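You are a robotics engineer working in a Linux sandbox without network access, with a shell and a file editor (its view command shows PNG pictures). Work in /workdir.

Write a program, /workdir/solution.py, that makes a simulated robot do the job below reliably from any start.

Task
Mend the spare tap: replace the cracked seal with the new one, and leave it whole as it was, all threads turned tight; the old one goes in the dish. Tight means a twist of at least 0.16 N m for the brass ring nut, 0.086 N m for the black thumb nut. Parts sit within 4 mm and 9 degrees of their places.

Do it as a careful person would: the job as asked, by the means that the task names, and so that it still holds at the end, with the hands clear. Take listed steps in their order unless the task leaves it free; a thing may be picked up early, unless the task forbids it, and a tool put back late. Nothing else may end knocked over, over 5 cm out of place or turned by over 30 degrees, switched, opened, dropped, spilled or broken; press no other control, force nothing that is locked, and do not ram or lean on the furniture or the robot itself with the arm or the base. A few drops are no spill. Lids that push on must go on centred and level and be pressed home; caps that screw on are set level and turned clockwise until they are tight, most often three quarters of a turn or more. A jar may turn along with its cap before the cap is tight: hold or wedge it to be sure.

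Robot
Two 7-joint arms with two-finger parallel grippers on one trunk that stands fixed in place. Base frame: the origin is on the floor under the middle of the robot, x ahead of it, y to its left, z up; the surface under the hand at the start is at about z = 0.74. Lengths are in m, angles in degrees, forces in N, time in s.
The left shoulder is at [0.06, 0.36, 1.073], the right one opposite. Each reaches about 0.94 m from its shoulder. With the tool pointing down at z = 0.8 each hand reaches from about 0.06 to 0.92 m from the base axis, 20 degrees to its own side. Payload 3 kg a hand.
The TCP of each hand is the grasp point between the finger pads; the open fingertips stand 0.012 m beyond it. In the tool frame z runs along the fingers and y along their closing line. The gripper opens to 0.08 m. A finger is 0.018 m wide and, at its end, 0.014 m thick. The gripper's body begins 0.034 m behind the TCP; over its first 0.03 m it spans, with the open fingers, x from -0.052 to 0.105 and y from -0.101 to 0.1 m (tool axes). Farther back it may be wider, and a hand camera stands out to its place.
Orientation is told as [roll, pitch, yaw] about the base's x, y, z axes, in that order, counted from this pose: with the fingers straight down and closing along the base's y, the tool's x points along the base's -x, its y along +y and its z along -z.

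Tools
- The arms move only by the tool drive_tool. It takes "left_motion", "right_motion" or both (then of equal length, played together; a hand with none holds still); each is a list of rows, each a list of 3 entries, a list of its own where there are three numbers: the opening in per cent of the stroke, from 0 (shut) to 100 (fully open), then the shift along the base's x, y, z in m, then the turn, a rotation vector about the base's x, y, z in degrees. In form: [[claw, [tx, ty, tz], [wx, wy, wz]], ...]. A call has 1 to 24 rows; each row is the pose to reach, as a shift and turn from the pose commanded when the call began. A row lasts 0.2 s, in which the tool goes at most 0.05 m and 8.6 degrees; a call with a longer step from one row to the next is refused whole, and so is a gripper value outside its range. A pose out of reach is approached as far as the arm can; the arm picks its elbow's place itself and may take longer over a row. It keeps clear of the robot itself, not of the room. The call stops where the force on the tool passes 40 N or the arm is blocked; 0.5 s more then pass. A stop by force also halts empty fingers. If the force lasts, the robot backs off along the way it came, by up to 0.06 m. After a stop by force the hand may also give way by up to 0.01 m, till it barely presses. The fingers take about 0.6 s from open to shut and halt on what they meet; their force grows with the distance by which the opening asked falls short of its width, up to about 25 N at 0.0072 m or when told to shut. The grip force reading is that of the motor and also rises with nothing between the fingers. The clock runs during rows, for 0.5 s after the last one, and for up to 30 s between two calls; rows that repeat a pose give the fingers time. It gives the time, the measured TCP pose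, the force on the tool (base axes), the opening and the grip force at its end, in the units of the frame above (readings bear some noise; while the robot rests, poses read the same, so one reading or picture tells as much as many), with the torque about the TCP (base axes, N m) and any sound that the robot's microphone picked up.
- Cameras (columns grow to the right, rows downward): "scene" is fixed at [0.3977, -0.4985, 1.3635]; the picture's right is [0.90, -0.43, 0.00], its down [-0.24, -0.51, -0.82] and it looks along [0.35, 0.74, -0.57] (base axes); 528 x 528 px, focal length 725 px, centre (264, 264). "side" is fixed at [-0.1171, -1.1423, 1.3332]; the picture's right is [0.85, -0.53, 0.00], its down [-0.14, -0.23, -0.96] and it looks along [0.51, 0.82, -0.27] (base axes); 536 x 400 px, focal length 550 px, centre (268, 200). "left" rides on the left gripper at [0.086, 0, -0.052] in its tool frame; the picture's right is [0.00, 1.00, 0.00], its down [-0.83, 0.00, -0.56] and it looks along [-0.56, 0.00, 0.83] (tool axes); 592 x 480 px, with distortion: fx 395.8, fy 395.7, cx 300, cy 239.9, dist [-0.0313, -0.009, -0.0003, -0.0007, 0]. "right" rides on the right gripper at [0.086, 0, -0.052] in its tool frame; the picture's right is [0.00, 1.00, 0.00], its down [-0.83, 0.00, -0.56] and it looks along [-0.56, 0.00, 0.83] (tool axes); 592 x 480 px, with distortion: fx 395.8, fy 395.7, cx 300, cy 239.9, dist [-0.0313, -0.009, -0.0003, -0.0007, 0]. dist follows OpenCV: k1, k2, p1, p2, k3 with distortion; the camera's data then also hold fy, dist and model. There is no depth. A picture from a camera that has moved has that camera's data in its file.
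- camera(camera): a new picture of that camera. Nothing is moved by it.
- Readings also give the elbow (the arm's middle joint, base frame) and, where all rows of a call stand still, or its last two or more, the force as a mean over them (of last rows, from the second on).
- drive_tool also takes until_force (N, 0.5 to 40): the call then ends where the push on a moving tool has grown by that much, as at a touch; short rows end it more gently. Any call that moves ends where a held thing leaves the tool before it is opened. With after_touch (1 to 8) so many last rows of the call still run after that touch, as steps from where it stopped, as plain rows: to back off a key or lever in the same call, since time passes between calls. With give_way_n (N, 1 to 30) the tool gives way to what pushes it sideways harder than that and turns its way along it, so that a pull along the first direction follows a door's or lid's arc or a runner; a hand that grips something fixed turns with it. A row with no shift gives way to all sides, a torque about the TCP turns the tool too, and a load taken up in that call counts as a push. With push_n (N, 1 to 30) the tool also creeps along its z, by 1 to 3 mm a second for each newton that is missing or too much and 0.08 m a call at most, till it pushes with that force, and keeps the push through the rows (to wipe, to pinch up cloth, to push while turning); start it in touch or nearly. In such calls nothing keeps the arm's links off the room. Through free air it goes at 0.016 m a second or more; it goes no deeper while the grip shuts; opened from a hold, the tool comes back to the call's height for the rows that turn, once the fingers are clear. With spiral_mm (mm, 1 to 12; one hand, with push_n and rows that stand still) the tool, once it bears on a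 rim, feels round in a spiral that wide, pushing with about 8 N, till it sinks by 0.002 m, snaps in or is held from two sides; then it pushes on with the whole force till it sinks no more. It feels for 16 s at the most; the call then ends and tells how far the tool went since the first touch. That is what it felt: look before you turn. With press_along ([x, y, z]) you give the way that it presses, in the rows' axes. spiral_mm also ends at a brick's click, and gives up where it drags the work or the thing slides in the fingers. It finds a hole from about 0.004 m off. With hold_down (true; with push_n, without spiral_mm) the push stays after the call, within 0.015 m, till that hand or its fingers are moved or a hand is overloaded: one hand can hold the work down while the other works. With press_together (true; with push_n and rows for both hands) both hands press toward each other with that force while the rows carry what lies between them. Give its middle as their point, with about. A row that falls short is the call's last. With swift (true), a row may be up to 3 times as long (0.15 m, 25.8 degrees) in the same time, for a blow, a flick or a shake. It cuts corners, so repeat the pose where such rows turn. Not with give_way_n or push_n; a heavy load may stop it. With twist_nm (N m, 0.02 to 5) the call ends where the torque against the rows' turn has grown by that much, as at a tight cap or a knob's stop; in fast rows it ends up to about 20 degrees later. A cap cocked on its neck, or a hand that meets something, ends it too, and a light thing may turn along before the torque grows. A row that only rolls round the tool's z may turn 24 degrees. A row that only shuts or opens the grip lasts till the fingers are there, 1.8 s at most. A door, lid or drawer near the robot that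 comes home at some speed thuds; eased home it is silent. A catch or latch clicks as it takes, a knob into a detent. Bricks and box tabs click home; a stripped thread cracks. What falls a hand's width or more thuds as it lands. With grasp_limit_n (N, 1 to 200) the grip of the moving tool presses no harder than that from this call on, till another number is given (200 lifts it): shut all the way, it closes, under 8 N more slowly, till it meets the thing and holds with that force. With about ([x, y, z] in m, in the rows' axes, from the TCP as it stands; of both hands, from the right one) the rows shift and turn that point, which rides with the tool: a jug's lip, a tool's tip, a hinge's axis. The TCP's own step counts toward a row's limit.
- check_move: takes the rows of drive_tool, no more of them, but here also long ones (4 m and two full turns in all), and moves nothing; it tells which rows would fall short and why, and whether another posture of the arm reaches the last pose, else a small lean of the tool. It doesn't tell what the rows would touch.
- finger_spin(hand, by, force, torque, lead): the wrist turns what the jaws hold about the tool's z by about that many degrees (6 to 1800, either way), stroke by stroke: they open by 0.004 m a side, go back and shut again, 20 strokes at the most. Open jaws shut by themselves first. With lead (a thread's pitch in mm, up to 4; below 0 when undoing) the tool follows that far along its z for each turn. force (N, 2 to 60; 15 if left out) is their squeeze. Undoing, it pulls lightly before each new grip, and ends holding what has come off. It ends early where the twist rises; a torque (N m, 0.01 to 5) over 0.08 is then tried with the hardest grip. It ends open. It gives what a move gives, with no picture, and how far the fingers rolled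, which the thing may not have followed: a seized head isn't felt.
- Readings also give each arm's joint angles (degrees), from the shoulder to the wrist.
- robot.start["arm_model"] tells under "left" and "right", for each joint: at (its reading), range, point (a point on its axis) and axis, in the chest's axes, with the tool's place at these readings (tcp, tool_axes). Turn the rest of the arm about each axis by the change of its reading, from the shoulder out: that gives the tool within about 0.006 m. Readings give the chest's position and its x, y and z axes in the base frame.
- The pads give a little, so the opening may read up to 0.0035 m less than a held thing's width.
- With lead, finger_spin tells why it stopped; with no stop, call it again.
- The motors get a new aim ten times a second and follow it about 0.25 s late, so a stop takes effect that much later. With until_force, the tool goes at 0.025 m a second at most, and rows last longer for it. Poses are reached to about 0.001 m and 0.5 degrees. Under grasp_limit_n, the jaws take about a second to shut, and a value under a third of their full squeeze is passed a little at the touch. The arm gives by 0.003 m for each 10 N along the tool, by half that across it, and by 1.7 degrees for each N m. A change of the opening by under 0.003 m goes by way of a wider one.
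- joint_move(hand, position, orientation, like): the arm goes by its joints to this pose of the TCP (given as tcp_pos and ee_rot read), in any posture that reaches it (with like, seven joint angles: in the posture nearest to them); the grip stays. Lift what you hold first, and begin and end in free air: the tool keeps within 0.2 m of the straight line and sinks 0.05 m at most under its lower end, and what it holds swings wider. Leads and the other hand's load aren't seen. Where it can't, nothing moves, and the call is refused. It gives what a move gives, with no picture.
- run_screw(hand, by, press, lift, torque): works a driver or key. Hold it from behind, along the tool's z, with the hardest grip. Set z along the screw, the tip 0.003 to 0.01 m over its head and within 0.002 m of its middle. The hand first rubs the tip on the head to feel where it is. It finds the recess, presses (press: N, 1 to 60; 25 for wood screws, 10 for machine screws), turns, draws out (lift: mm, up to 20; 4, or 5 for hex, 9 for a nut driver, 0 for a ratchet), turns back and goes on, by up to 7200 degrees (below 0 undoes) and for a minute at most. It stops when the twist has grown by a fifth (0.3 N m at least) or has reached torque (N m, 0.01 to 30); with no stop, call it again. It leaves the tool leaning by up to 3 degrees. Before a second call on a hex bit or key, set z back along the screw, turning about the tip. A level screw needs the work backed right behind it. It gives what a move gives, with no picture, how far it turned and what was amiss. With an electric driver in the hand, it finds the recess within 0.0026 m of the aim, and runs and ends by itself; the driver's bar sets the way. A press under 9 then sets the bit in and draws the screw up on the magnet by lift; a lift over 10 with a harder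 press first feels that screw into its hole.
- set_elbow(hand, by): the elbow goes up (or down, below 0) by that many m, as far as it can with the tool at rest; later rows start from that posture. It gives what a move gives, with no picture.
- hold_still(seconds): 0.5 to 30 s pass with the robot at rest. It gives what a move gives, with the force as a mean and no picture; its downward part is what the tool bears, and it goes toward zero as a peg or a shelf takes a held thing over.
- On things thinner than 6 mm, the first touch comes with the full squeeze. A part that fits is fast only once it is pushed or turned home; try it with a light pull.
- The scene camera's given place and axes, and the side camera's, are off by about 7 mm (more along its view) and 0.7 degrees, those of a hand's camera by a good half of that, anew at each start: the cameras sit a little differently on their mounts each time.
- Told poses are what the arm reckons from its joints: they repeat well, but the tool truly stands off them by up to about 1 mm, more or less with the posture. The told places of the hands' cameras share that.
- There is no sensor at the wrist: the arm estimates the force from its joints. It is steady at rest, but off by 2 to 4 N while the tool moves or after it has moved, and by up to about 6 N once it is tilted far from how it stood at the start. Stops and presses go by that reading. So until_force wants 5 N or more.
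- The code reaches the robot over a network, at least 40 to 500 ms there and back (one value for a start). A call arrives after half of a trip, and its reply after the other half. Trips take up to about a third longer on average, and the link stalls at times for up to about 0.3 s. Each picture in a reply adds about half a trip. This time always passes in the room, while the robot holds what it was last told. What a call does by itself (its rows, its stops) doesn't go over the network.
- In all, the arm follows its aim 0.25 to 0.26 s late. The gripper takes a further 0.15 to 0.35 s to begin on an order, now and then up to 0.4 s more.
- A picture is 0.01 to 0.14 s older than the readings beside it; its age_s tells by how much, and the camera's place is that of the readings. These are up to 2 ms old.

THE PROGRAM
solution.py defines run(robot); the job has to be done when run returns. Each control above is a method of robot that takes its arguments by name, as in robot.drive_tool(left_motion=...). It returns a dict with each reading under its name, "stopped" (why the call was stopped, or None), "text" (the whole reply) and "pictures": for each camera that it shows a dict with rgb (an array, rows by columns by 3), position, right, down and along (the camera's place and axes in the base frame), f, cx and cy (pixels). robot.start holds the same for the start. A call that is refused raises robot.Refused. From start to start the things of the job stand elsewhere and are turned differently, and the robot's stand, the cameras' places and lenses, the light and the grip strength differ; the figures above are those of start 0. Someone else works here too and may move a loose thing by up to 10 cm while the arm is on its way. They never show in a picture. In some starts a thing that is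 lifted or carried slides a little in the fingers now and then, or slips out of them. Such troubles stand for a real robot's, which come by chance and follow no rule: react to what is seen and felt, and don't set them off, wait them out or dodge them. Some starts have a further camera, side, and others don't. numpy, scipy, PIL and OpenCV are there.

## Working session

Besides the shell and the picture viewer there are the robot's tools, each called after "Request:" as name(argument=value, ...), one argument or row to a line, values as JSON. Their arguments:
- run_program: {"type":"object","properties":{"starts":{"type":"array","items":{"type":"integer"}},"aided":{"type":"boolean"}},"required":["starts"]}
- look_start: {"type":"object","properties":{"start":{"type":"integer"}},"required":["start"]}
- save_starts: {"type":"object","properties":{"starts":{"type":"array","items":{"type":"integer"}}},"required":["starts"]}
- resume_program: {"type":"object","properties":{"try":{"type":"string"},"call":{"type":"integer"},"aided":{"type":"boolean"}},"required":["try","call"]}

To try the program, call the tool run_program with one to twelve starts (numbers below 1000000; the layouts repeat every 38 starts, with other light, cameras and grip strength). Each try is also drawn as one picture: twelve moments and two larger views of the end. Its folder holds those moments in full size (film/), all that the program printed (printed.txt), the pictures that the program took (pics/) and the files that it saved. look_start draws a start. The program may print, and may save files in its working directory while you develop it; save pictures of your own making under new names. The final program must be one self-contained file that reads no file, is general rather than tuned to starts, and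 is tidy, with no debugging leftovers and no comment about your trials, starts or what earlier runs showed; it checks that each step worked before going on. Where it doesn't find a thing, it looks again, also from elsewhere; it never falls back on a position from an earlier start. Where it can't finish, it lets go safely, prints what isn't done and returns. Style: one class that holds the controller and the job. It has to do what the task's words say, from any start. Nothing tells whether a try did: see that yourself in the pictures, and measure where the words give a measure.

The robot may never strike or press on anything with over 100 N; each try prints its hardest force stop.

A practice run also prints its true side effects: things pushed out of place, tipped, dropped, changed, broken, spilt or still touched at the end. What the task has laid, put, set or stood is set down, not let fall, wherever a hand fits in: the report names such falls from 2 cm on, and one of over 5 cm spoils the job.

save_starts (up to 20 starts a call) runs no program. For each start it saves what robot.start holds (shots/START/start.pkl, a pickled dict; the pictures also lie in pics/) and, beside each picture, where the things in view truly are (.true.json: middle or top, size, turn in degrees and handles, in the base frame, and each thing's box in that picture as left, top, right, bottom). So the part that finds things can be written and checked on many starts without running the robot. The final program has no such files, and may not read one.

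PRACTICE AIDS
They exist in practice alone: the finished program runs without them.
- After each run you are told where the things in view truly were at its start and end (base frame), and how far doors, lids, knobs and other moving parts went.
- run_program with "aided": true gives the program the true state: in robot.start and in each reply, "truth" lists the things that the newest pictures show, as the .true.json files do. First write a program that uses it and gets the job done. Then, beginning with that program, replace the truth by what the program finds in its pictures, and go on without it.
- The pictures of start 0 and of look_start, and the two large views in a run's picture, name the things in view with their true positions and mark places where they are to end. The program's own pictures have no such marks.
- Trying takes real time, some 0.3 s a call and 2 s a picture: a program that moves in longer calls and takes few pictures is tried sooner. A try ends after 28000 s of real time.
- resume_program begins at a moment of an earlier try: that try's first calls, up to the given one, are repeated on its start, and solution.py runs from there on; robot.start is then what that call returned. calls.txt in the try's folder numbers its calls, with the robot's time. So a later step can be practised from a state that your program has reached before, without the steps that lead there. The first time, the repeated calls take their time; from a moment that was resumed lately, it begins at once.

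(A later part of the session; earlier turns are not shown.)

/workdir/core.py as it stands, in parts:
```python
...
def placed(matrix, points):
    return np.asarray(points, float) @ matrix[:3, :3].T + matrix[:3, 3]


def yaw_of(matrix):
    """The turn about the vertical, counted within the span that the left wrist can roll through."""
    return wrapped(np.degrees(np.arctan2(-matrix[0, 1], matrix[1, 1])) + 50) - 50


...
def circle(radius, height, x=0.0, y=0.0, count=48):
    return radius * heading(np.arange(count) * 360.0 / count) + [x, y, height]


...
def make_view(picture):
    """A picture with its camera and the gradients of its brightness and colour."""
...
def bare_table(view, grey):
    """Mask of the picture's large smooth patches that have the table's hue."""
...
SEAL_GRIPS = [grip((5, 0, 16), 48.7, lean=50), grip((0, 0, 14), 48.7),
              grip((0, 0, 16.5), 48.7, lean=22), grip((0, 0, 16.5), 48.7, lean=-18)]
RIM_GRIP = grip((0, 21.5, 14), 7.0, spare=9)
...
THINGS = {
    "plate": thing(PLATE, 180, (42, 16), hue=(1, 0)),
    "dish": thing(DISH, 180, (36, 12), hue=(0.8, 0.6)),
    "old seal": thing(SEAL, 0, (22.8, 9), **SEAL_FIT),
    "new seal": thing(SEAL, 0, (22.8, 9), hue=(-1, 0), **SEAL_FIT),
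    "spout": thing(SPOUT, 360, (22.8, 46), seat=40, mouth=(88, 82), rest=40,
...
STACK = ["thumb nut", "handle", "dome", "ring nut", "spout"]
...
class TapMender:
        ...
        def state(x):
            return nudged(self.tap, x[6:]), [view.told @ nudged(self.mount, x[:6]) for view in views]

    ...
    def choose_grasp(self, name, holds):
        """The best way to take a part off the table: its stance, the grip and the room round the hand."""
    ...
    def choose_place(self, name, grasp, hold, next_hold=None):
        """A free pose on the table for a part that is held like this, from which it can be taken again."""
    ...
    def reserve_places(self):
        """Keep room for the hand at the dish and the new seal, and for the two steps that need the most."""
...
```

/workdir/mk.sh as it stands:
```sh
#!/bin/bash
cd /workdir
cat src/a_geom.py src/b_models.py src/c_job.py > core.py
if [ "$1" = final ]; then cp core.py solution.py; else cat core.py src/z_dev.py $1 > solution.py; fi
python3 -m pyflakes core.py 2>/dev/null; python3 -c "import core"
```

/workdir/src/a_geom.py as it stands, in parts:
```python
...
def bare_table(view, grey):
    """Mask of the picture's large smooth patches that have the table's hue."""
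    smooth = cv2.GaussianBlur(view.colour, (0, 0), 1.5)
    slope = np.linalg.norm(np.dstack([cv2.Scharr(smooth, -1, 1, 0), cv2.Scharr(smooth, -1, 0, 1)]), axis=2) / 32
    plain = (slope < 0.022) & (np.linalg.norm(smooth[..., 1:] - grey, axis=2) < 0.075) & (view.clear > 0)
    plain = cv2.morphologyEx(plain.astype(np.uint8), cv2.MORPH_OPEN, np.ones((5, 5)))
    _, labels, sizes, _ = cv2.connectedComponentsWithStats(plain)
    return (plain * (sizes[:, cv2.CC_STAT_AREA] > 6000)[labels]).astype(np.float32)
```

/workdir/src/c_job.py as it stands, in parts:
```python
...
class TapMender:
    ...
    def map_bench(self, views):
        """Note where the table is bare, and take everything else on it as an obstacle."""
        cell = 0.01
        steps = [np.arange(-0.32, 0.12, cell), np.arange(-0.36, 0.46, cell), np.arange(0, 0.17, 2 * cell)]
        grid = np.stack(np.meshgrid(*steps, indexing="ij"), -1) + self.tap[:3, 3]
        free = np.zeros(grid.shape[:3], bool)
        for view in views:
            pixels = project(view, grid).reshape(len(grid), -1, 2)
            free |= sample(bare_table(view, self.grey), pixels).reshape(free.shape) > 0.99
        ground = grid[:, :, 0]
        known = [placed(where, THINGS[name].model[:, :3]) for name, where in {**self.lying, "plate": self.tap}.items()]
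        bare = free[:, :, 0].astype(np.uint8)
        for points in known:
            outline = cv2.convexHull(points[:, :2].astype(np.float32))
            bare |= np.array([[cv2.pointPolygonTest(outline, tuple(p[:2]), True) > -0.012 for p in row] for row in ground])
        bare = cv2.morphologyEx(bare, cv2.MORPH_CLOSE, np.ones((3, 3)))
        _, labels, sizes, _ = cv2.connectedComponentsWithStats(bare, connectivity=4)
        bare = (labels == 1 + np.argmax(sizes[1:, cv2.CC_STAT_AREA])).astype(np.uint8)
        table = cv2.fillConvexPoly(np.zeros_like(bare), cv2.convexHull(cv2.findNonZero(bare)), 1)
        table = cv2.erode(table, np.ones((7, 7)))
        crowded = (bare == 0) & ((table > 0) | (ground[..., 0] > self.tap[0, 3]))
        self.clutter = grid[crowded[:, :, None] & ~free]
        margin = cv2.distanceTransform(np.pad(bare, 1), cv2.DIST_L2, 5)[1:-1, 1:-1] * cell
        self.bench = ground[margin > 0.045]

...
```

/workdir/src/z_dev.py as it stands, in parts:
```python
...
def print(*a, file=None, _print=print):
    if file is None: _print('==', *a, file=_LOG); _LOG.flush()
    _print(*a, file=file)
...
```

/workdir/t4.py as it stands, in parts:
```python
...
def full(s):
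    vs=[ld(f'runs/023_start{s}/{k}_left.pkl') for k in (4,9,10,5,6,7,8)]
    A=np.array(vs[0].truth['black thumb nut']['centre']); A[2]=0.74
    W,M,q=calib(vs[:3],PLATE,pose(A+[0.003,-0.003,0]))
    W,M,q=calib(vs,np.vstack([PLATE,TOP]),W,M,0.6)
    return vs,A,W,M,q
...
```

```bash
cd /workdir && cat runs/025_start36/log.txt | cut -c1-220 | head -70; cat > mapv.py <<'E'
import sys,pickle,time
from types import SimpleNamespace
import core
from core import *
def load(run):
    m=TapMender.__new__(TapMender); m.__dict__=pickle.load(open(f'runs/{run}/state.pkl','rb')); return m
def plot(m,extra=[],S=1000):
    im=np.full((560,900,3),255,np.uint8)
    def P(p): return (int((0.6-p[1])*S),int((1.0-p[0])*S))
    for p in m.bench: cv2.circle(im,P(p),2,(170,230,170),-1)
    for p in m.clutter[np.argsort(m.clutter[:,2])]: cv2.circle(im,P(p),4,(0,int(max(0,220-(p[2]-.74)*1400)),255),-1)
    for n,w in {**m.lying,**m.mounted,'plate':m.tap}.items():
        for p in placed(w,THINGS[n].model[:,:3]): cv2.circle(im,P(p),1,(200,0,0),-1)
    for pts in extra:
        for p in pts: im[np.clip(P(p)[1],0,559),np.clip(P(p)[0],0,899)]=0
    return im
def plan(m,verbose=True):
    t=time.time(); m.reserve_places(); out=[]
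    for n in STACK+['old seal']:
        h=THINGS[n].grips[0]; m.mounted.pop(n)
        w=m.choose_place(n,h.hand,h); m.lying[n]=w
        out.append(f'{n} {np.round(w[:2,3],3)} h{yaw_of(w@h.hand):.0f}')
    rooms={}
    for n,hs in [('old seal',[RIM_GRIP]),('new seal',SEAL_GRIPS[:1]),('new seal',SEAL_GRIPS)]+[(n,THINGS[n].grips[:1]) for n in STACK[::-1]]:
        st,h,r=m.choose_grasp(n,hs); rooms[n+str(len(hs))]=round(r*1e3)
    if verbose: print(out,rooms,round(time.time()-t,1))
    return rooms
if __name__=='__main__':
    ims=[]
    for r in sys.argv[1:]:
        m=load(r); plan(m); ims.append(plot(m,[m.reserved['old seal']]))
    cv2.imwrite('m.png',np.hstack(ims))
E
python3 mapv.py 025_start0 025_start36
```

```text
#1 2s move_right_hand_aside<<module><_run_code right=9 p[488.8 332.0 1127.7] r[0.0 0.0 -0.1] F[-1 0 0] Tz0.00 w80.0  
      T new seal [676 146 744] y136.0 t0 foot 0.74
      T swivel spout [809 163 814] y-125.0 t1 foot 0.778
      T chrome handle [811 215 858] y-90.0 t0 foot 0.852
      T brass ring nut [845 215 832] y-90.0 t0 foot 0.826
      T chrome dome [845 215 845] y-90.0 t0 foot 0.838
      T black thumb nut [845 215 871] y-90.0 t0 foot 0.864
      T cracked seal [845 215 775] y-90.0 t0 foot 0.771
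      T dish [714 284 751] y-83.0 t0 foot 0.74
#2 4s move<find_plate<survey left_=6 p[579.7 200.2 1049.8] r[0.0 0.0 -0.1] F[-1 -1 1] Tz-0.02 w80.0  
#3 LOOK look<find_plate<survey
#4 8s move<survey<<module> left_=5 p[675.3 121.4 1000.0] r[0.0 0.0 -0.1] F[-1 0 0] Tz-0.01 w80.0  
#5 LOOK look<survey<<module>
#6 11s move<survey<<module> left_=6 p[655.2 311.4 1030.3] r[0.0 0.0 0.0] F[-0 -1 1] Tz0.15 w80.0  
#7 LOOK look<survey<<module>
#8 13s move<survey<<module> left_=6 p[675.9 501.4 999.8] r[-0.1 0.0 0.0] F[0 -2 0] Tz-0.07 w80.0  
#9 LOOK look<survey<<module>
#10 15s move<survey<<module> left_=5 p[795.2 480.7 989.9] r[0.0 0.1 -0.1] F[-1 -1 1] Tz0.04 w80.0  
#11 LOOK look<survey<<module>
#12 19s move<survey<<module> left_=13 p[756.1 441.4 990.0] r[0.2 0.0 -89.8] F[0 1 1] Tz0.08 w80.0  
#13 LOOK look<survey<<module>
#14 22s move<survey<<module> left_=9 p[755.4 150.5 989.7] r[0.1 0.0 -89.8] F[-1 1 1] Tz0.03 w80.0  
#15 LOOK look<survey<<module>
#16 26s move<survey<<module> left_=13 p[756.3 221.2 990.0] r[-0.1 0.1 -179.8] F[-0 -1 0] Tz0.03 w80.0  
#17 LOOK look<survey<<module>
#18 28s move<survey<<module> left_=5 p[846.5 214.7 907.9] r[0.0 -0.2 179.8] F[-1 -1 -0] Tz0.01 w80.0  
#19 LOOK look<survey<<module>
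#20 32s move<survey<<module> left_=13 p[846.1 215.2 908.3] r[-0.1 0.0 -89.9] F[-2 -1 0] Tz0.08 w80.0  
#21 LOOK look<survey<<module>
#22 36s move<survey<<module> left_=13 p[846.5 214.8 908.5] r[0.0 0.1 -0.1] F[0 0 0] Tz0.01 w80.0  
#23 LOOK look<survey<<module>
#24 39s move<survey<<module> left_=9 p[846.7 214.5 907.9] r[-0.1 0.1 60.0] F[-1 1 0] Tz0.13 w80.0  
#25 LOOK look<survey<<module>
#26 41s set_opening<touch_tap<survey left_=1 p[846.8 214.5 907.8] r[-0.1 0.1 59.9] F[-1 1 0] Tz0.09 w0.0  
#27 42s move<touch_tap<survey left_=2 p[845.8 215.3 897.7] r[0.0 0.1 59.9] F[-1 -1 0] Tz0.03 w0.0  
#28 45s feel<touch_tap<survey left_=9 until=7.0 p[846.1 214.9 890.3] r[0.0 0.1 59.9] F[-1 -1 2] Tz0.20 w0.0  STOP stopped in row 7 (left hand): the force on the tool changed by as much as was asked; the c
#29 46s move<touch_tap<survey left_=2 p[845.7 214.9 910.1] r[0.0 0.1 59.9] F[-0 -0 0] Tz0.07 w0.0  
#30 48s set_opening<touch_tap<survey left_=1 p[845.7 214.9 910.3] r[-0.1 0.1 59.9] F[0 0 -0] Tz0.08 w80.0  
      fit spot DISH [715.4 282.9 740.6] y96.7 t0.0 q0.33 d[0.2 -1.4 0.3]
      fit spot DISH [710.1 283.0 740.6] y97.4 t0.0 q0.29 d[1.2 -0.1 0.3]
      fit spot DISH [962.5 23.9 740.2] y-182.5 t0.0 q0.23 d[-0.2 -0.4 -0.1]
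      fit spot DISH [973.7 22.2 740.1] y-186.6 t0.0 q0.26 d[-0.2 0.4 -0.2]
      fit spot DISH [811.5 -59.0 740.1] y0.5 t0.0 q0.25 d[0.0 0.5 -0.2]
      fit spot DISH [954.5 16.9 740.4] y88.5 t0.0 q0.23 d[0.6 0.1 0.1]
      fit spot DISH [718.7 283.6 740.3] y97.5 t0.0 q0.44 d[3.0 0.9 0.0]
      fit spot DISH [707.7 282.5 740.3] y98.3 t0.0 q0.35 d[-0.5 1.0 0.0]
      fit spot DISH [994.2 243.2 739.6] y-183.3 t0.0 q0.25 d[-2.7 -0.8 -0.7]
      fit spot DISH [841.8 239.4 740.4] y-0.0 t0.0 q0.34 d[-0.1 -0.8 0.1]
      fit spot DISH [866.7 234.8 740.5] y85.4 t0.0 q0.31 d[1.0 0.8 0.2]
      fit spot DISH [848.9 235.3 740.3] y88.6 t0.0 q0.34 d[-0.5 0.1 0.0]
      fit spot DISH [718.5 286.6 740.2] y97.9 t0.0 q0.38 d[0.6 -1.1 -0.0]
      fit spot DISH [711.5 296.3 740.1] y97.5 t0.0 q0.32 d[-2.7 1.1 -0.2]
      fit spot DISH [950.3 392.6 740.1] y88.1 t0.0 q0.22 d[-0.2 -0.1 -0.2]
      fit spot DISH [963.5 542.1 740.2] y-0.4 t0.0 q0.22 d[-0.7 -0.5 -0.1]
      fit spot SEAL [677.6 146.1 740.1] y0.0 t0.0 q0.51 d[1.2 0.5 -0.2]
      fit spot SEAL [851.7 215.1 740.3] y0.0 t0.0 q0.22 d[0.3 -0.5 -0.0]
      fit spot SEAL [678.0 145.9 740.0] y0.0 t0.0 q0.56 d[1.0 -0.6 -0.3]
      fit spot SEAL [994.2 167.3 740.5] y0.0 t0.0 q0.25 d[1.0 -0.5 0.2]
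== [846.1 215.1 740.3] y-0.0 t0.0 [-5.1 -0.1 1.8] {'dish': '[718.7 283.6 740.3] y97.5 t0.0', 'new seal': '[678.0 145.9 740.0] y0.0 t0.0', 'h': '[846.1 215.1 852.3] y-180.0 t0.0', 's': '[846.1 215.1 780.3] y-124.7 t0.0'} 
['thumb nut [0.665 0.236] h-30', 'handle [0.674 0.119] h-30', 'dome [0.785 0.376] h-60', 'ring nut [0.715 0.476] h-60', 'spout [0.794 0.499] h-60', 'old seal [0.665 0.316] h120'] {'old seal1': 30, 'new seal1': 2, 'new seal4': 13, 'spout1': 30, 'ring nut1': 12, 'dome1': 10, 'handle1': 29, 'thumb nut1': 26} 14.9
['thumb nut [0.666 0.365] h-60', 'handle [0.815 0.532] h30', 'dome [0.666 0.025] h-90', 'ring nut [0.736 0.565] h-30', 'spout [0.677 0.508] h-120', 'old seal [0.816 0.385] h120'] {'old seal1': 30, 'new seal1': 4, 'new seal4': 20, 'spout1': 30, 'ring nut1': 11, 'dome1': 22, 'handle1': 20, 'thumb nut1': 2} 11.4
```

View /workdir/m.png

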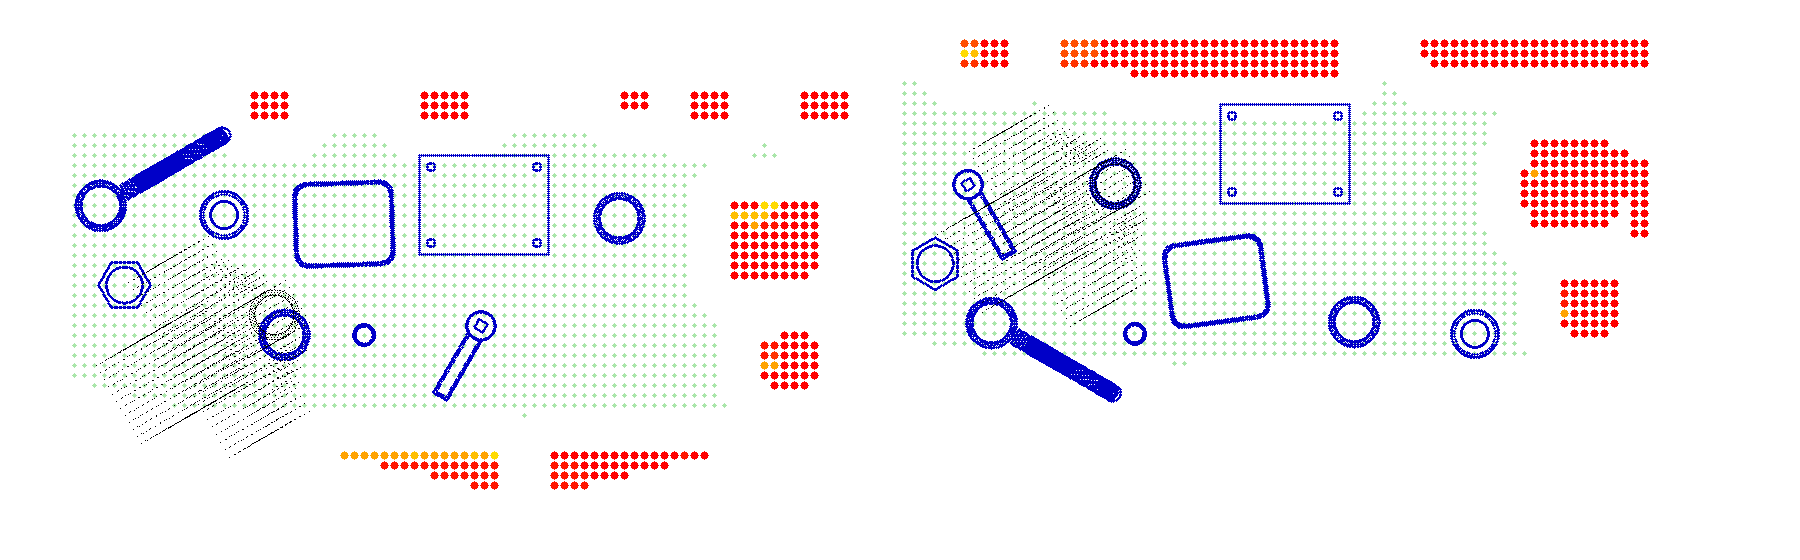

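```bash
cd /workdir && cat > rec.py <<'E'
import pickle, cv2, numpy as np
def records(run):
    out=[]; f=open(f'/workdir/runs/{run}/rec.pkl','rb')
    while True:
        try: out.append(pickle.load(f))
        except Exception: break
    return out
def pic(r):
    p=dict(r[2]['pictures']['left']); p['rgb']=cv2.imdecode(p['rgb'],1); return p
E
cat > t5.py <<'E'
from mapv import *; from rec import *
m=load(sys.argv[1]); R=records(sys.argv[1]); ims=[]
for k in [i for i,r in enumerate(R) if r[0]=='camera'][:8]:
    p=pic(R[k]); v=make_view(p); b=bare_table(v,m.grey); im=p['rgb'][...,::-1].copy()
    cs,_=cv2.findContours(b.astype(np.uint8),cv2.RETR_LIST,cv2.CHAIN_APPROX_NONE); cv2.drawContours(im,cs,-1,(0,255,0),1)
    ims.append(cv2.resize(cv2.rotate(im,cv2.ROTATE_180),None,fx=.76,fy=.76,interpolation=cv2.INTER_AREA))
cv2.imwrite('m.png',np.vstack([np.hstack(ims[:4]),np.hstack(ims[4:])]))
E
python3 t5.py 025_start0
```

```text
(no output)
```

View /workdir/m.png

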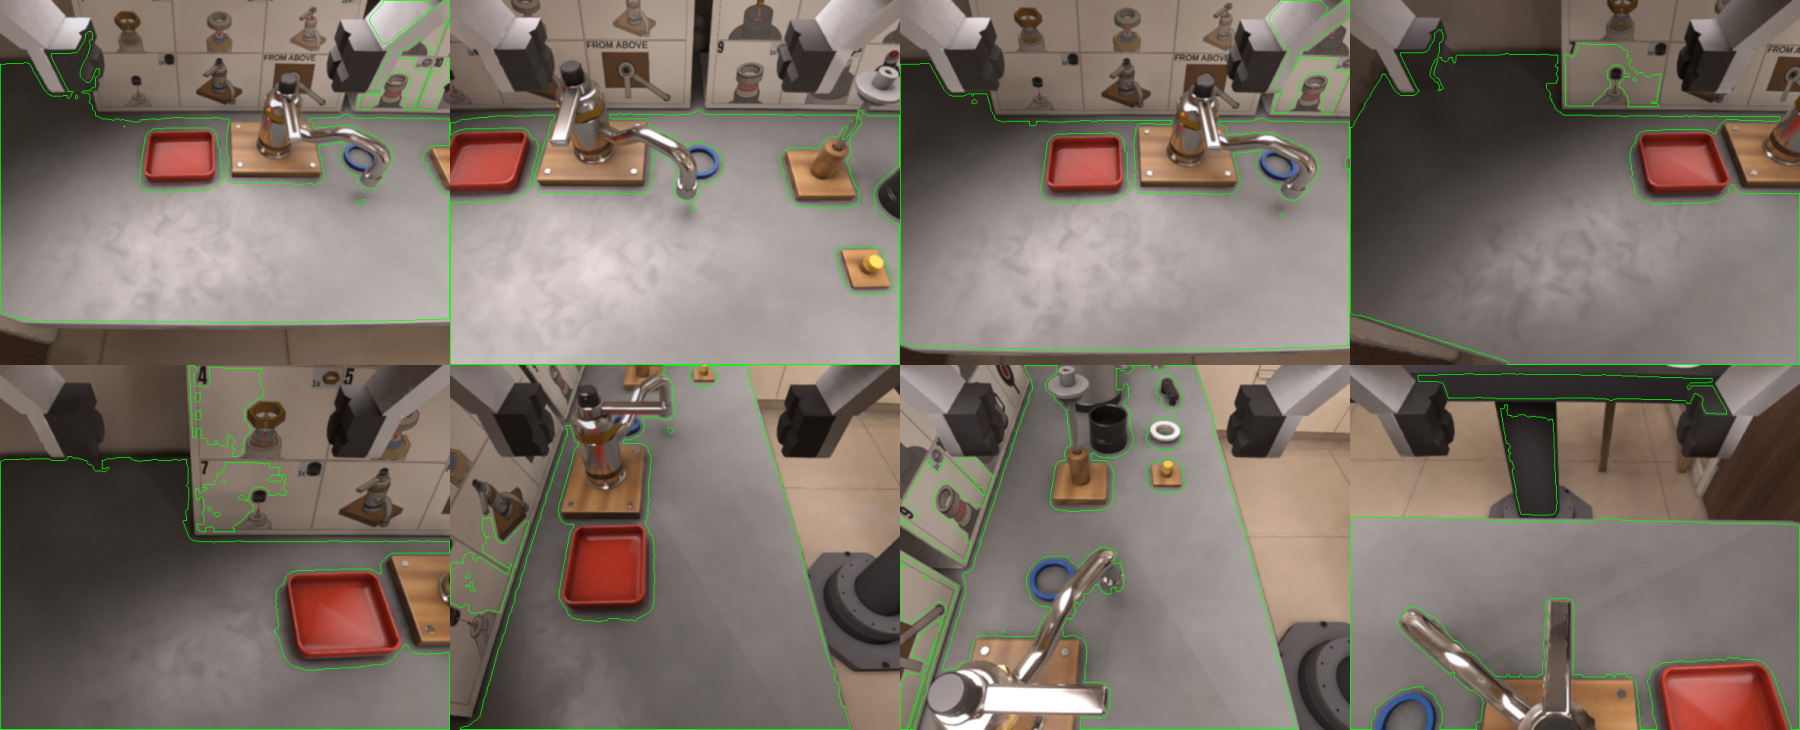

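```bash
cd /workdir && python3 - <<'E'
s=open('src/a_geom.py').read()
s=s.replace('''    """Mask of the picture's large smooth patches that have the table's hue."""''','''    """Mask of the picture's largest smooth patch that has the table's hue."""''')
s=s.replace('''    plain = cv2.morphologyEx(plain.astype(np.uint8), cv2.MORPH_OPEN, np.ones((5, 5)))
    _, labels, sizes, _ = cv2.connectedComponentsWithStats(plain)
    return (plain * (sizes[:, cv2.CC_STAT_AREA] > 6000)[labels]).astype(np.float32)''','''    return largest_patch(cv2.morphologyEx(plain.astype(np.uint8), cv2.MORPH_OPEN, np.ones((5, 5)))).astype(np.float32)


def largest_patch(mask):
    _, labels, sizes, _ = cv2.connectedComponentsWithStats(mask, connectivity=4)
    return mask * (labels == np.argmax(np.r_[0, sizes[1:, cv2.CC_STAT_AREA]]))''')
open('src/a_geom.py','w').write(s)
s=open('src/c_job.py').read()
s=s.replace('''        bare = cv2.morphologyEx(bare, cv2.MORPH_CLOSE, np.ones((3, 3)))
        _, labels, sizes, _ = cv2.connectedComponentsWithStats(bare, connectivity=4)
        bare = (labels == 1 + np.argmax(sizes[1:, cv2.CC_STAT_AREA])).astype(np.uint8)
''','''        bare = largest_patch(cv2.morphologyEx(bare, cv2.MORPH_CLOSE, np.ones((3, 3))))
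''')
open('src/c_job.py','w').write(s)
E
./mk.sh
```

```text
(no output)
```

Request:
run_program(
  starts=[1,36],
  aided=true,
)

```text
start 1: the program ran to its end; ended at 1277 s after 310 calls; force stops 0; side effects: none; picture: runs/026_start1/film.png
truly, at the start (base frame, m): new seal middle [0.685, 0.039, 0.744], turned -109.0 degrees; swivel spout middle [0.759, 0.063, 0.814], turned -125.0 degrees; chrome handle middle [0.761, 0.115, 0.858], turned -90.0 degrees; brass ring nut middle [0.795, 0.115, 0.832], turned -90.0 degrees; chrome dome middle [0.795, 0.115, 0.845], turned -90.0 degrees; black thumb nut middle [0.795, 0.115, 0.871], turned -90.0 degrees; cracked seal middle [0.795, 0.115, 0.775], turned -90.0 degrees; dish inside top [0.705, 0.261, 0.744], turned -68.0 degrees; short siphon middle [0.76, -0.17, 0.827], turned -90.0 degrees; air valve middle [0.64, -0.19, 0.756], turned -90.0 degrees; wooden valve holder middle [0.64, -0.19, 0.748], turned -90.0 degrees; pump chamber middle [0.725, -0.27, 0.764], turned -90.0 degrees; neck gasket middle [0.635, -0.285, 0.747], turned -90.0 degrees; wooden siphon holder middle [0.76, -0.17, 0.77], turned -90.0 degrees; dish middle [0.705, 0.261, 0.751], turned -68.0 degrees; small pump flask middle [0.76, -0.423, 0.817], turned -90.0 degrees
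truly, at the end (base frame, m): new seal middle [0.795, 0.115, 0.776], turned -109.0 degrees; swivel spout middle [0.759, 0.063, 0.813], turned -125.0 degrees; chrome handle middle [0.761, 0.115, 0.858], turned -91.0 degrees; brass ring nut middle [0.795, 0.115, 0.832], turned 60.0 degrees; chrome dome middle [0.795, 0.115, 0.845], turned -90.0 degrees; black thumb nut middle [0.795, 0.115, 0.871], turned -37.0 degrees; cracked seal middle [0.712, 0.258, 0.748], turned -24.0 degrees; dish inside top [0.706, 0.261, 0.744], turned -68.0 degrees; dish middle [0.706, 0.261, 0.751], turned -68.0 degrees; flask spout middle [0.616, -0.405, 0.751], turned -170.0 degrees; neck gasket middle [0.635, -0.285, 0.747], turned -90.0 degrees; small pump flask middle [0.76, -0.423, 0.817], turned -90.0 degrees
truly, parts that move: door lever turns from 0 (shut) to 40 (open) degrees: -0 at the start, -0 to -0 on the way, -0 at the end
find the tap
plan where to lay the parts
take off the thumb nut
take off the handle
take off the dome
take off the ring nut
take off the spout
take off the old seal
put the old seal in the dish
fit the new seal
fit the spout
fit the ring nut
fit the dome
fit the handle
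fit the thumb nut
The tap is mended.
real 1817s cpu 59s sim 1277s calls 310

start 36: the program ran to its end; ended at 653 s after 132 calls; force stops 1, the hardest at 40 N; side effects: mt worn is still touched; flush door lever is still touched; picture: runs/026_start36/film.png
truly, at the start (base frame, m): new seal middle [0.676, 0.146, 0.744], turned 136.0 degrees; swivel spout middle [0.809, 0.163, 0.814], turned -125.0 degrees; chrome handle middle [0.811, 0.215, 0.858], turned -90.0 degrees; brass ring nut middle [0.845, 0.215, 0.832], turned -90.0 degrees; chrome dome middle [0.845, 0.215, 0.845], turned -90.0 degrees; black thumb nut middle [0.845, 0.215, 0.871], turned -90.0 degrees; cracked seal middle [0.845, 0.215, 0.775], turned -90.0 degrees; dish inside top [0.714, 0.284, 0.744], turned -83.0 degrees; short siphon middle [0.81, -0.07, 0.827], turned -90.0 degrees; air valve middle [0.69, -0.09, 0.756], turned -90.0 degrees; wooden valve holder middle [0.69, -0.09, 0.748], turned -90.0 degrees; neck gasket middle [0.685, -0.185, 0.747], turned -90.0 degrees; pump chamber middle [0.775, -0.17, 0.764], turned -90.0 degrees; wooden siphon holder middle [0.81, -0.07, 0.77], turned -90.0 degrees; flask spout middle [0.666, -0.305, 0.751], turned -170.0 degrees; small pump flask middle [0.81, -0.324, 0.817], turned -90.0 degrees
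truly, at the end (base frame, m): new seal middle [0.676, 0.146, 0.744], turned 136.0 degrees; swivel spout middle [0.645, 0.433, 0.774], turned -120.0 degrees; chrome handle middle [0.795, 0.514, 0.746], turned -60.0 degrees; brass ring nut middle [0.734, 0.554, 0.746], turned -121.0 degrees; chrome dome middle [0.655, 0.026, 0.746], turned 180.0 degrees; black thumb nut middle [0.675, 0.385, 0.747], turned -133.0 degrees; cracked seal middle [0.667, 0.594, 0.888], turned -91.0 degrees; dish inside top [0.714, 0.284, 0.744], turned -83.0 degrees; door lever middle [0.539, 0.872, 1.021], turned to -0.0 degrees (shut 0.0, open 40.0); dish middle [0.714, 0.284, 0.751], turned -83.0 degrees; tap leaflet middle [1.003, 0.372, 0.883], turned -92.0 degrees; flask spout middle [0.666, -0.305, 0.751], turned -170.0 degrees
truly, parts that move: door lever turns from 0 (shut) to 40 (open) degrees: -0 at the start, -0 to 3.1 on the way, -0 at the end
find the tap
plan where to lay the parts
take off the thumb nut
take off the handle
take off the dome
take off the ring nut
take off the spout
take off the old seal
  the hand did not get there: stopped in row 14 (left hand): the arm was blocked; the commanded pose is now the measured one
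  the hand did not get there: stopped in row 5 (left hand): the arm was blocked; the commanded pose is now the measured one
  the hand did not get there: stopped in row 5 (left hand): the arm was blocked; the commanded pose is now the measured one
  the hand did not get there: stopped in row 5 (left hand): the force on the tool passed its limit at 40 N (the readings are from after the stop); the commanded pose is now the measured one
  the hand did not get there: stopped in row 5 (left hand): the arm was blocked; the commanded pose is now the measured one
Not done: take off the old seal; put the old seal in the dish; fit the new seal; fit the spout; fit the ring nut; fit the dome; fit the handle; fit the thumb nut
  the hand did not get there: stopped in row 5 (left hand): the arm was blocked; the commanded pose is now the measured one
  the hand did not get there: stopped in row 5 (left hand): the arm was blocked (hand on something outside); the commanded pose is now the measured one
  the hand did not get there: stopped in row 5 (left hand): the arm was blocked (hand on something outside); the commanded pose is now the measured one
  the hand did not get there: stopped in row 5 (left hand): the arm was blocked; the commanded pose is now the measured one
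  the hand did not get there: stopped in row 5 (left hand): the arm was blocked (hand on something outside); the commanded pose is now the measured one
Not done: move the hand clear
real 1055s cpu 54s sim 653s calls 132
```

View /workdir/runs/026_start36/film.png

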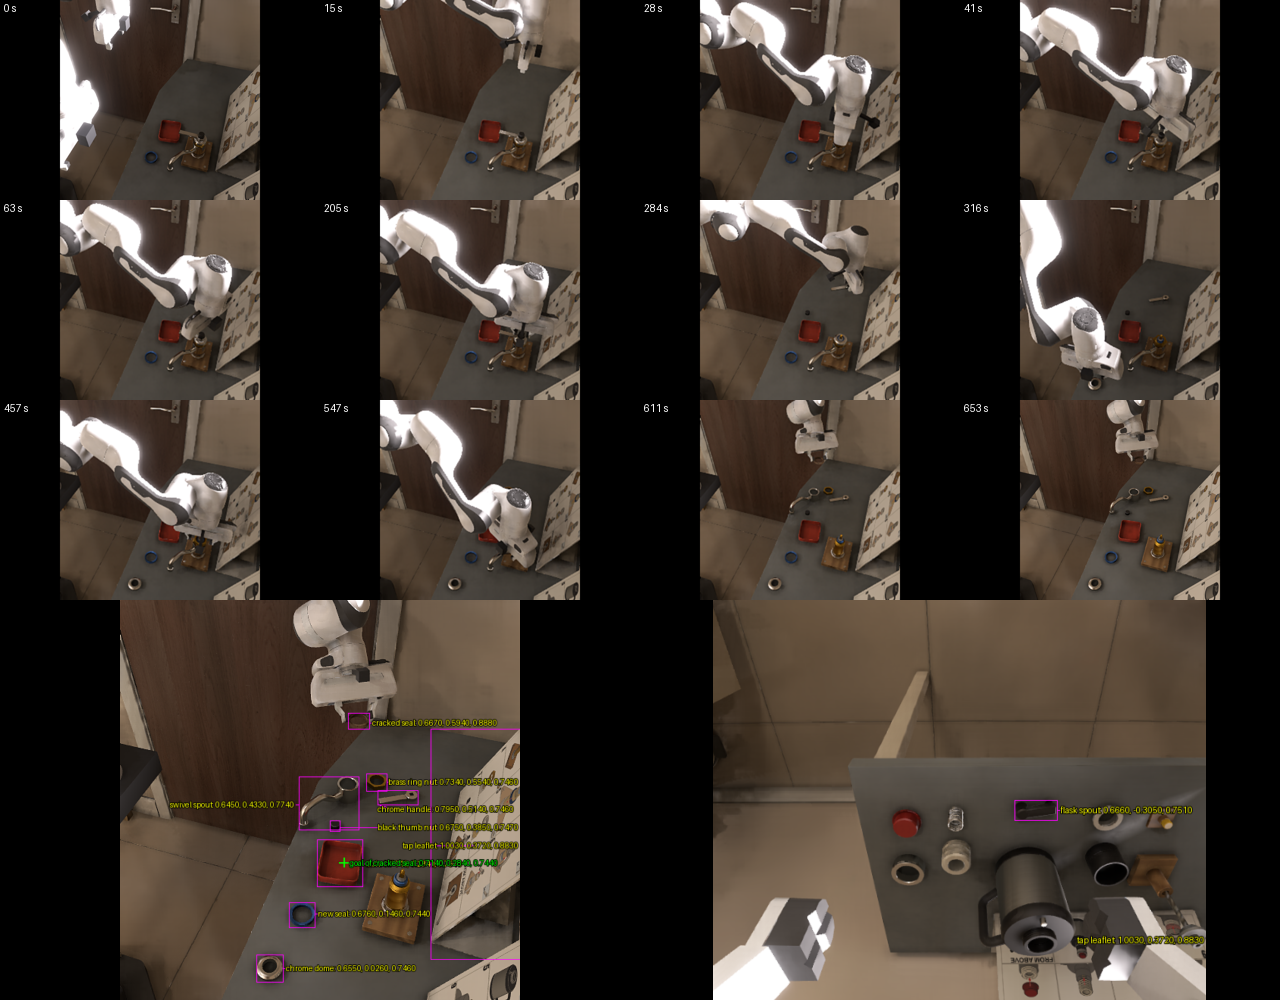

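```bash
cd /workdir; grep -v "fit spot" runs/026_start36/log.txt | sed -n '/take off the spout/,$p' | cut -c1-200 | head -70; cat kin.py
```

```text
== take off the spout
#89 543s move<travel<take_from_post left_=17 p[814.6 169.6 927.6] r[-0.4 -0.1 -124.9] F[0 0 -0] Tz0.04 w50.2  
#90 LOOK look<take_from_post<remove
      fit on_post SPOUT [846.3 214.6 778.4] y-125.6 t0.7 q0.49 d[0.1 -0.5 -2.1]
#91 546s move<take_from_post<remove left_=5 p[813.7 170.4 832.7] r[0.0 0.0 -125.7] F[0 -1 1] Tz0.05 w38.3  
#92 548s feel<take_from_post<remove left_=6 until=7.0 p[814.6 170.3 812.3] r[0.0 0.0 -125.7] F[1 -1 0] Tz0.17 w38.3  
#93 549s close_on<take_from_post<remove left_=1 grasp=200 p[814.6 170.4 812.4] r[0.0 0.1 -125.6] F[-0 -1 0] Tz0.21 w16.8  
      T cracked seal [845 215 776] y-90.0 t0 foot 0.771
#94 554s take_from_post<remove<<module> left_=23 until=14 p[814.3 170.3 928.3] r[0.1 0.1 -125.7] F[-1 0 -2] Tz0.06 w16.8  
      T swivel spout [809 162 929] y-125.0 t1 foot 0.893
      T cracked seal [845 215 775] y-90.0 t0 foot 0.771
#95 566s move<travel<set_down left_=13 p[650.3 440.9 847.3] r[0.0 0.0 -120.2] F[0 -1 -2] Tz0.18 w16.8  
      T swivel spout [645 433 848] y-120.0 t1 foot 0.812
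#96 LOOK look<set_down<park
      fit measure_grasp SPOUT [677.6 488.2 814.4] y-120.1 t0.9 q0.45 d[-0.0 -0.1 -1.0]
      fit measure_grasp SPOUT [677.6 488.2 814.3] y-119.4 t0.9 q0.46 d[0.0 -0.1 -1.0]
      fit measure_grasp SPOUT [677.6 488.2 814.3] y-119.4 t0.9 q0.46 d[0.0 -0.0 -0.0]
#97 568s move<set_down<park left_=3 p[650.0 441.1 799.5] r[0.0 -0.8 -120.2] F[-1 0 -1] Tz0.02 w16.8  
      T swivel spout [645 433 801] y-120.0 t0 foot 0.766
#98 570s feel<set_down<park left_=7 until=7.0 p[650.3 441.2 773.4] r[0.0 -0.9 -120.2] F[0 -1 0] Tz0.12 w16.8  
      T swivel spout [645 433 775] y-120.0 t0 foot 0.74
#99 571s set_opening<let_go<set_down left_=1 p[650.3 441.2 773.3] r[0.0 -1.0 -120.1] F[-0 -1 1] Tz0.12 w38.6  
      T swivel spout [645 433 774] y-120.0 t0 foot 0.74
#100 573s move<set_down<park left_=3 p[650.0 441.1 847.6] r[0.0 -1.0 -120.1] F[1 -0 -1] Tz0.04 w38.6  
#101 LOOK look<park<remove
      fit confirm SPOUT [677.8 488.2 739.0] y-119.5 t0.0 q0.55 d[0.4 0.1 -1.5]
== take off the old seal
#102 579s move<travel<take_from_post left_=24 p[726.4 265.1 940.8] r[-0.1 0.1 40.4] F[0 -0 1] Tz0.07 w64.7  
#103 582s move<travel<take_from_post left_=14 p[844.0 220.1 911.0] r[0.3 49.9 120.4] F[3 0 -1] Tz-0.28 w64.7  
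#104 LOOK look<take_from_post<remove
      fit on_post SEAL [847.5 214.5 772.1] y-0.0 t0.7 q0.32 d[1.2 -0.6 0.6]
      fit post_offset POST [846.4 215.0 740.5] y-0.0 t0.0 q0.60 d[0.1 -0.1 0.0]
#105 584s move<take_from_post<remove left_=5 p[843.8 219.2 807.1] r[0.1 50.0 120.1] F[1 -1 -1] Tz-0.10 w64.7  
#106 586s feel<take_from_post<remove left_=5 until=7.0 p[843.9 219.4 787.8] r[0.1 50.0 120.1] F[1 -0 0] Tz-0.04 w64.7  
#107 588s close_on<take_from_post<remove left_=1 grasp=200 p[843.1 219.2 787.8] r[-0.2 50.0 119.8] F[-2 -1 0] Tz-0.14 w47.8  
      T cracked seal [846 215 776] y-91.0 t1 foot 0.771
#108 593s take_from_post<remove<<module> left_=24 until=14 p[844.0 219.2 906.7] r[-0.5 50.1 119.7] F[1 0 -3] Tz-0.16 w47.8  
      T cracked seal [847 215 895] y-91.0 t1 foot 0.89
#109 594s take_from_post<remove<<module> left_=1 until=14 p[844.0 219.1 911.8] r[-0.4 50.1 119.7] F[2 0 -1] Tz-0.26 w47.8  
      T cracked seal [847 215 900] y-91.0 t1 foot 0.895
#110 600s move<travel<set_down left_=15 p[669.2 589.3 905.4] r[-1.7 50.1 118.1] F[2 0 -2] Tz-0.30 w47.8 ['heard: thud'] STOP stopped in row 14 (left hand): the arm was blocked; the commanded pose is n
      T cracked seal [672 585 893] y-92.0 t2 foot 0.888
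==   the hand did not get there: stopped in row 14 (left hand): the arm was blocked; the commanded pose is now the measured one
#111 602s back_off<<module><_run_code left_=4 until=20 p[669.3 589.2 940.6] r[-1.7 50.1 118.1] F[1 -1 -1] Tz-0.30 w47.8  
      T cracked seal [672 585 928] y-92.0 t2 foot 0.923
#112 606s move<travel<set_down left_=6 p[664.5 598.9 899.8] r[-0.4 49.9 119.5] F[1 0 -1] Tz-0.09 w47.8 ['heard: thud'] STOP stopped in row 5 (left hand): the arm was blocked; the commanded pose is now
      T cracked seal [667 594 888] y-91.0 t1 foot 0.883
==   the hand did not get there: stopped in row 5 (left hand): the arm was blocked; the commanded pose is now the measured one
#113 608s back_off<<module><_run_code left_=5 until=20 p[664.3 599.8 939.8] r[-0.3 49.8 119.2] F[2 0 -2] Tz-0.42 w47.8  
      T cracked seal [667 595 928] y-92.0 t1 foot 0.923
#114 611s move<travel<set_down left_=6 p[664.3 598.8 899.3] r[-0.3 49.8 119.7] F[2 -1 -0] Tz-0.22 w47.8 ['heard: thud'] STOP stopped in row 5 (left hand): the arm was blocked; the commanded pose is no
      T cracked seal [667 594 887] y-91.0 t1 foot 0.882
==   the hand did not get there: stopped in row 5 (left hand): the arm was blocked; the commanded pose is now the measured one
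#115 613s back_off<<module><_run_code left_=5 until=20 p[663.6 599.7 940.3] r[-0.3 49.8 119.7] F[2 -1 -2] Tz-0.37 w47.8  
      T cracked seal [666 595 928] y-91.0 t1 foot 0.923
#116 617s move<travel<set_down left_=6 p[662.9 599.7 900.1] r[-0.4 49.8 119.6] F[2 -0 -1] Tz-0.27 w47.8 ['heard: thud'] STOP stopped in row 5 (left hand): the force on the tool passed its limit at 40 
      T cracked seal [665 595 888] y-91.0 t1 foot 0.883
==   the hand did not get there: stopped in row 5 (left hand): the force on the tool passed its limit at 40 N (the readings are from after the stop); the commanded pose is now the measured one
#117 619s back_off<<module><_run_code left_=5 until=20 p[662.8 599.6 940.3] r[-0.3 49.8 119.7] F[2 0 -2] Tz-0.33 w47.8  
      T cracked seal [665 595 928] y-91.0 t1 foot 0.923
#118 622s move<travel<set_down left_=6 p[666.6 597.1 897.5] r[-1.4 50.1 118.5] F[2 -1 -1] Tz-0.16 w47.8  STOP stopped in row 5 (left hand): the arm was blocked; the commanded pose is now the measured 
      T cracked seal [669 592 885] y-92.0 t1 foot 0.88
      T door lever [539 872 1019] yNone tNone foot 0
==   the hand did not get there: stopped in row 5 (left hand): the arm was blocked; the commanded pose is now the measured one
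== Not done: take off the old seal; put the old seal in the dish; fit the new seal; fit the spout; fit the ring nut; fit the dome; fit the handle; fit the thumb nut
#119 624s back_off<withdraw<<module> left_=5 until=20 p[665.7 598.6 939.7] r[-1.2 50.1 118.8] F[1 -1 -1] Tz-0.27 w47.8 ['heard: thud'] 
      T cracked seal [668 594 927] y-92.0 t1 foot 0.922
      T door lever [539 872 1021] yNone tNone foot 0
#120 627s move<travel<set_down left_=6 p[663.7 600.2 901.2] r[-0.1 49.9 120.1] F[2 -1 0] Tz-0.27 w47.8 ['heard: thud'] STOP stopped in row 5 (left hand): the arm was blocked; the commanded pose is now
      T cracked seal [666 596 889] y-91.0 t1 foot 0.884
import numpy as np, pickle
from scipy.spatial.transform import Rotation as Rot
from scipy.optimize import least_squares
DOWN = np.diag([-1.0, 1.0, -1.0])
st=pickle.load(open('/workdir/shots/1/start.pkl','rb'))
M=st['arm_model']['left']; chest=np.array(st['chest position'])
AT=np.array(M['at']); RG=np.array(M['range']); PT=np.array(M['point']); AX=np.array(M['axis']); AX/=np.linalg.norm(AX,axis=1)[:,None]
def fk(q):
    R=np.eye(3); t=np.zeros(3); J=[]
    Rs=Rot.from_rotvec(AX*np.radians(np.array(q)-AT)[:,None]).as_matrix()
    for i in range(7):
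        J.append((R@PT[i]+t+chest,R@AX[i]))
        t=t+R@(PT[i]-Rs[i]@PT[i]); R=R@Rs[i]
    return R@np.array(M['tcp'])+t+chest, R@np.array(M['tool_axes']).T, J
def lean(heading,tilt):
    "fingers point along heading; camera side up"
    return (Rot.from_euler('z',heading+180,degrees=True)*Rot.from_euler('y',tilt,degrees=True)).as_matrix()
def ik(p,R,q0,w=0.002):
    def f(q):
        pp,RR,_=fk(q)
        return np.r_[(pp-p)*100,Rot.from_matrix(RR@(R@DOWN).T).as_rotvec()*20,w*(q-q0)*np.array([.3,.3,1,.3,.3,.3,.1])]
    r=least_squares(f,np.clip(q0,RG[:,0]+6,RG[:,1]-6),bounds=(RG[:,0]+5,RG[:,1]-5))
    return r.x,np.linalg.norm(r.fun[:6])
if __name__=='__main__':
    np.set_printoptions(precision=0,suppress=True,linewidth=150)
    print((lean(0,50)@DOWN).round(2).tolist())
    for p in ([0.795,0.115,0.785],[0.845,0.215,0.785],[0.795,0.215,0.89],[0.78,0.35,0.756],[0.68,0.15,0.756]):
        for h in (-90,-60,-40,-20,0,20,40,60,90):
            q,e=ik(np.array(p),lean(h,50),np.array([15,45,0,90,0,20,(h-180+15) if h>-50 else h+195.]))
            print(p,h,q,round(e,2))
```

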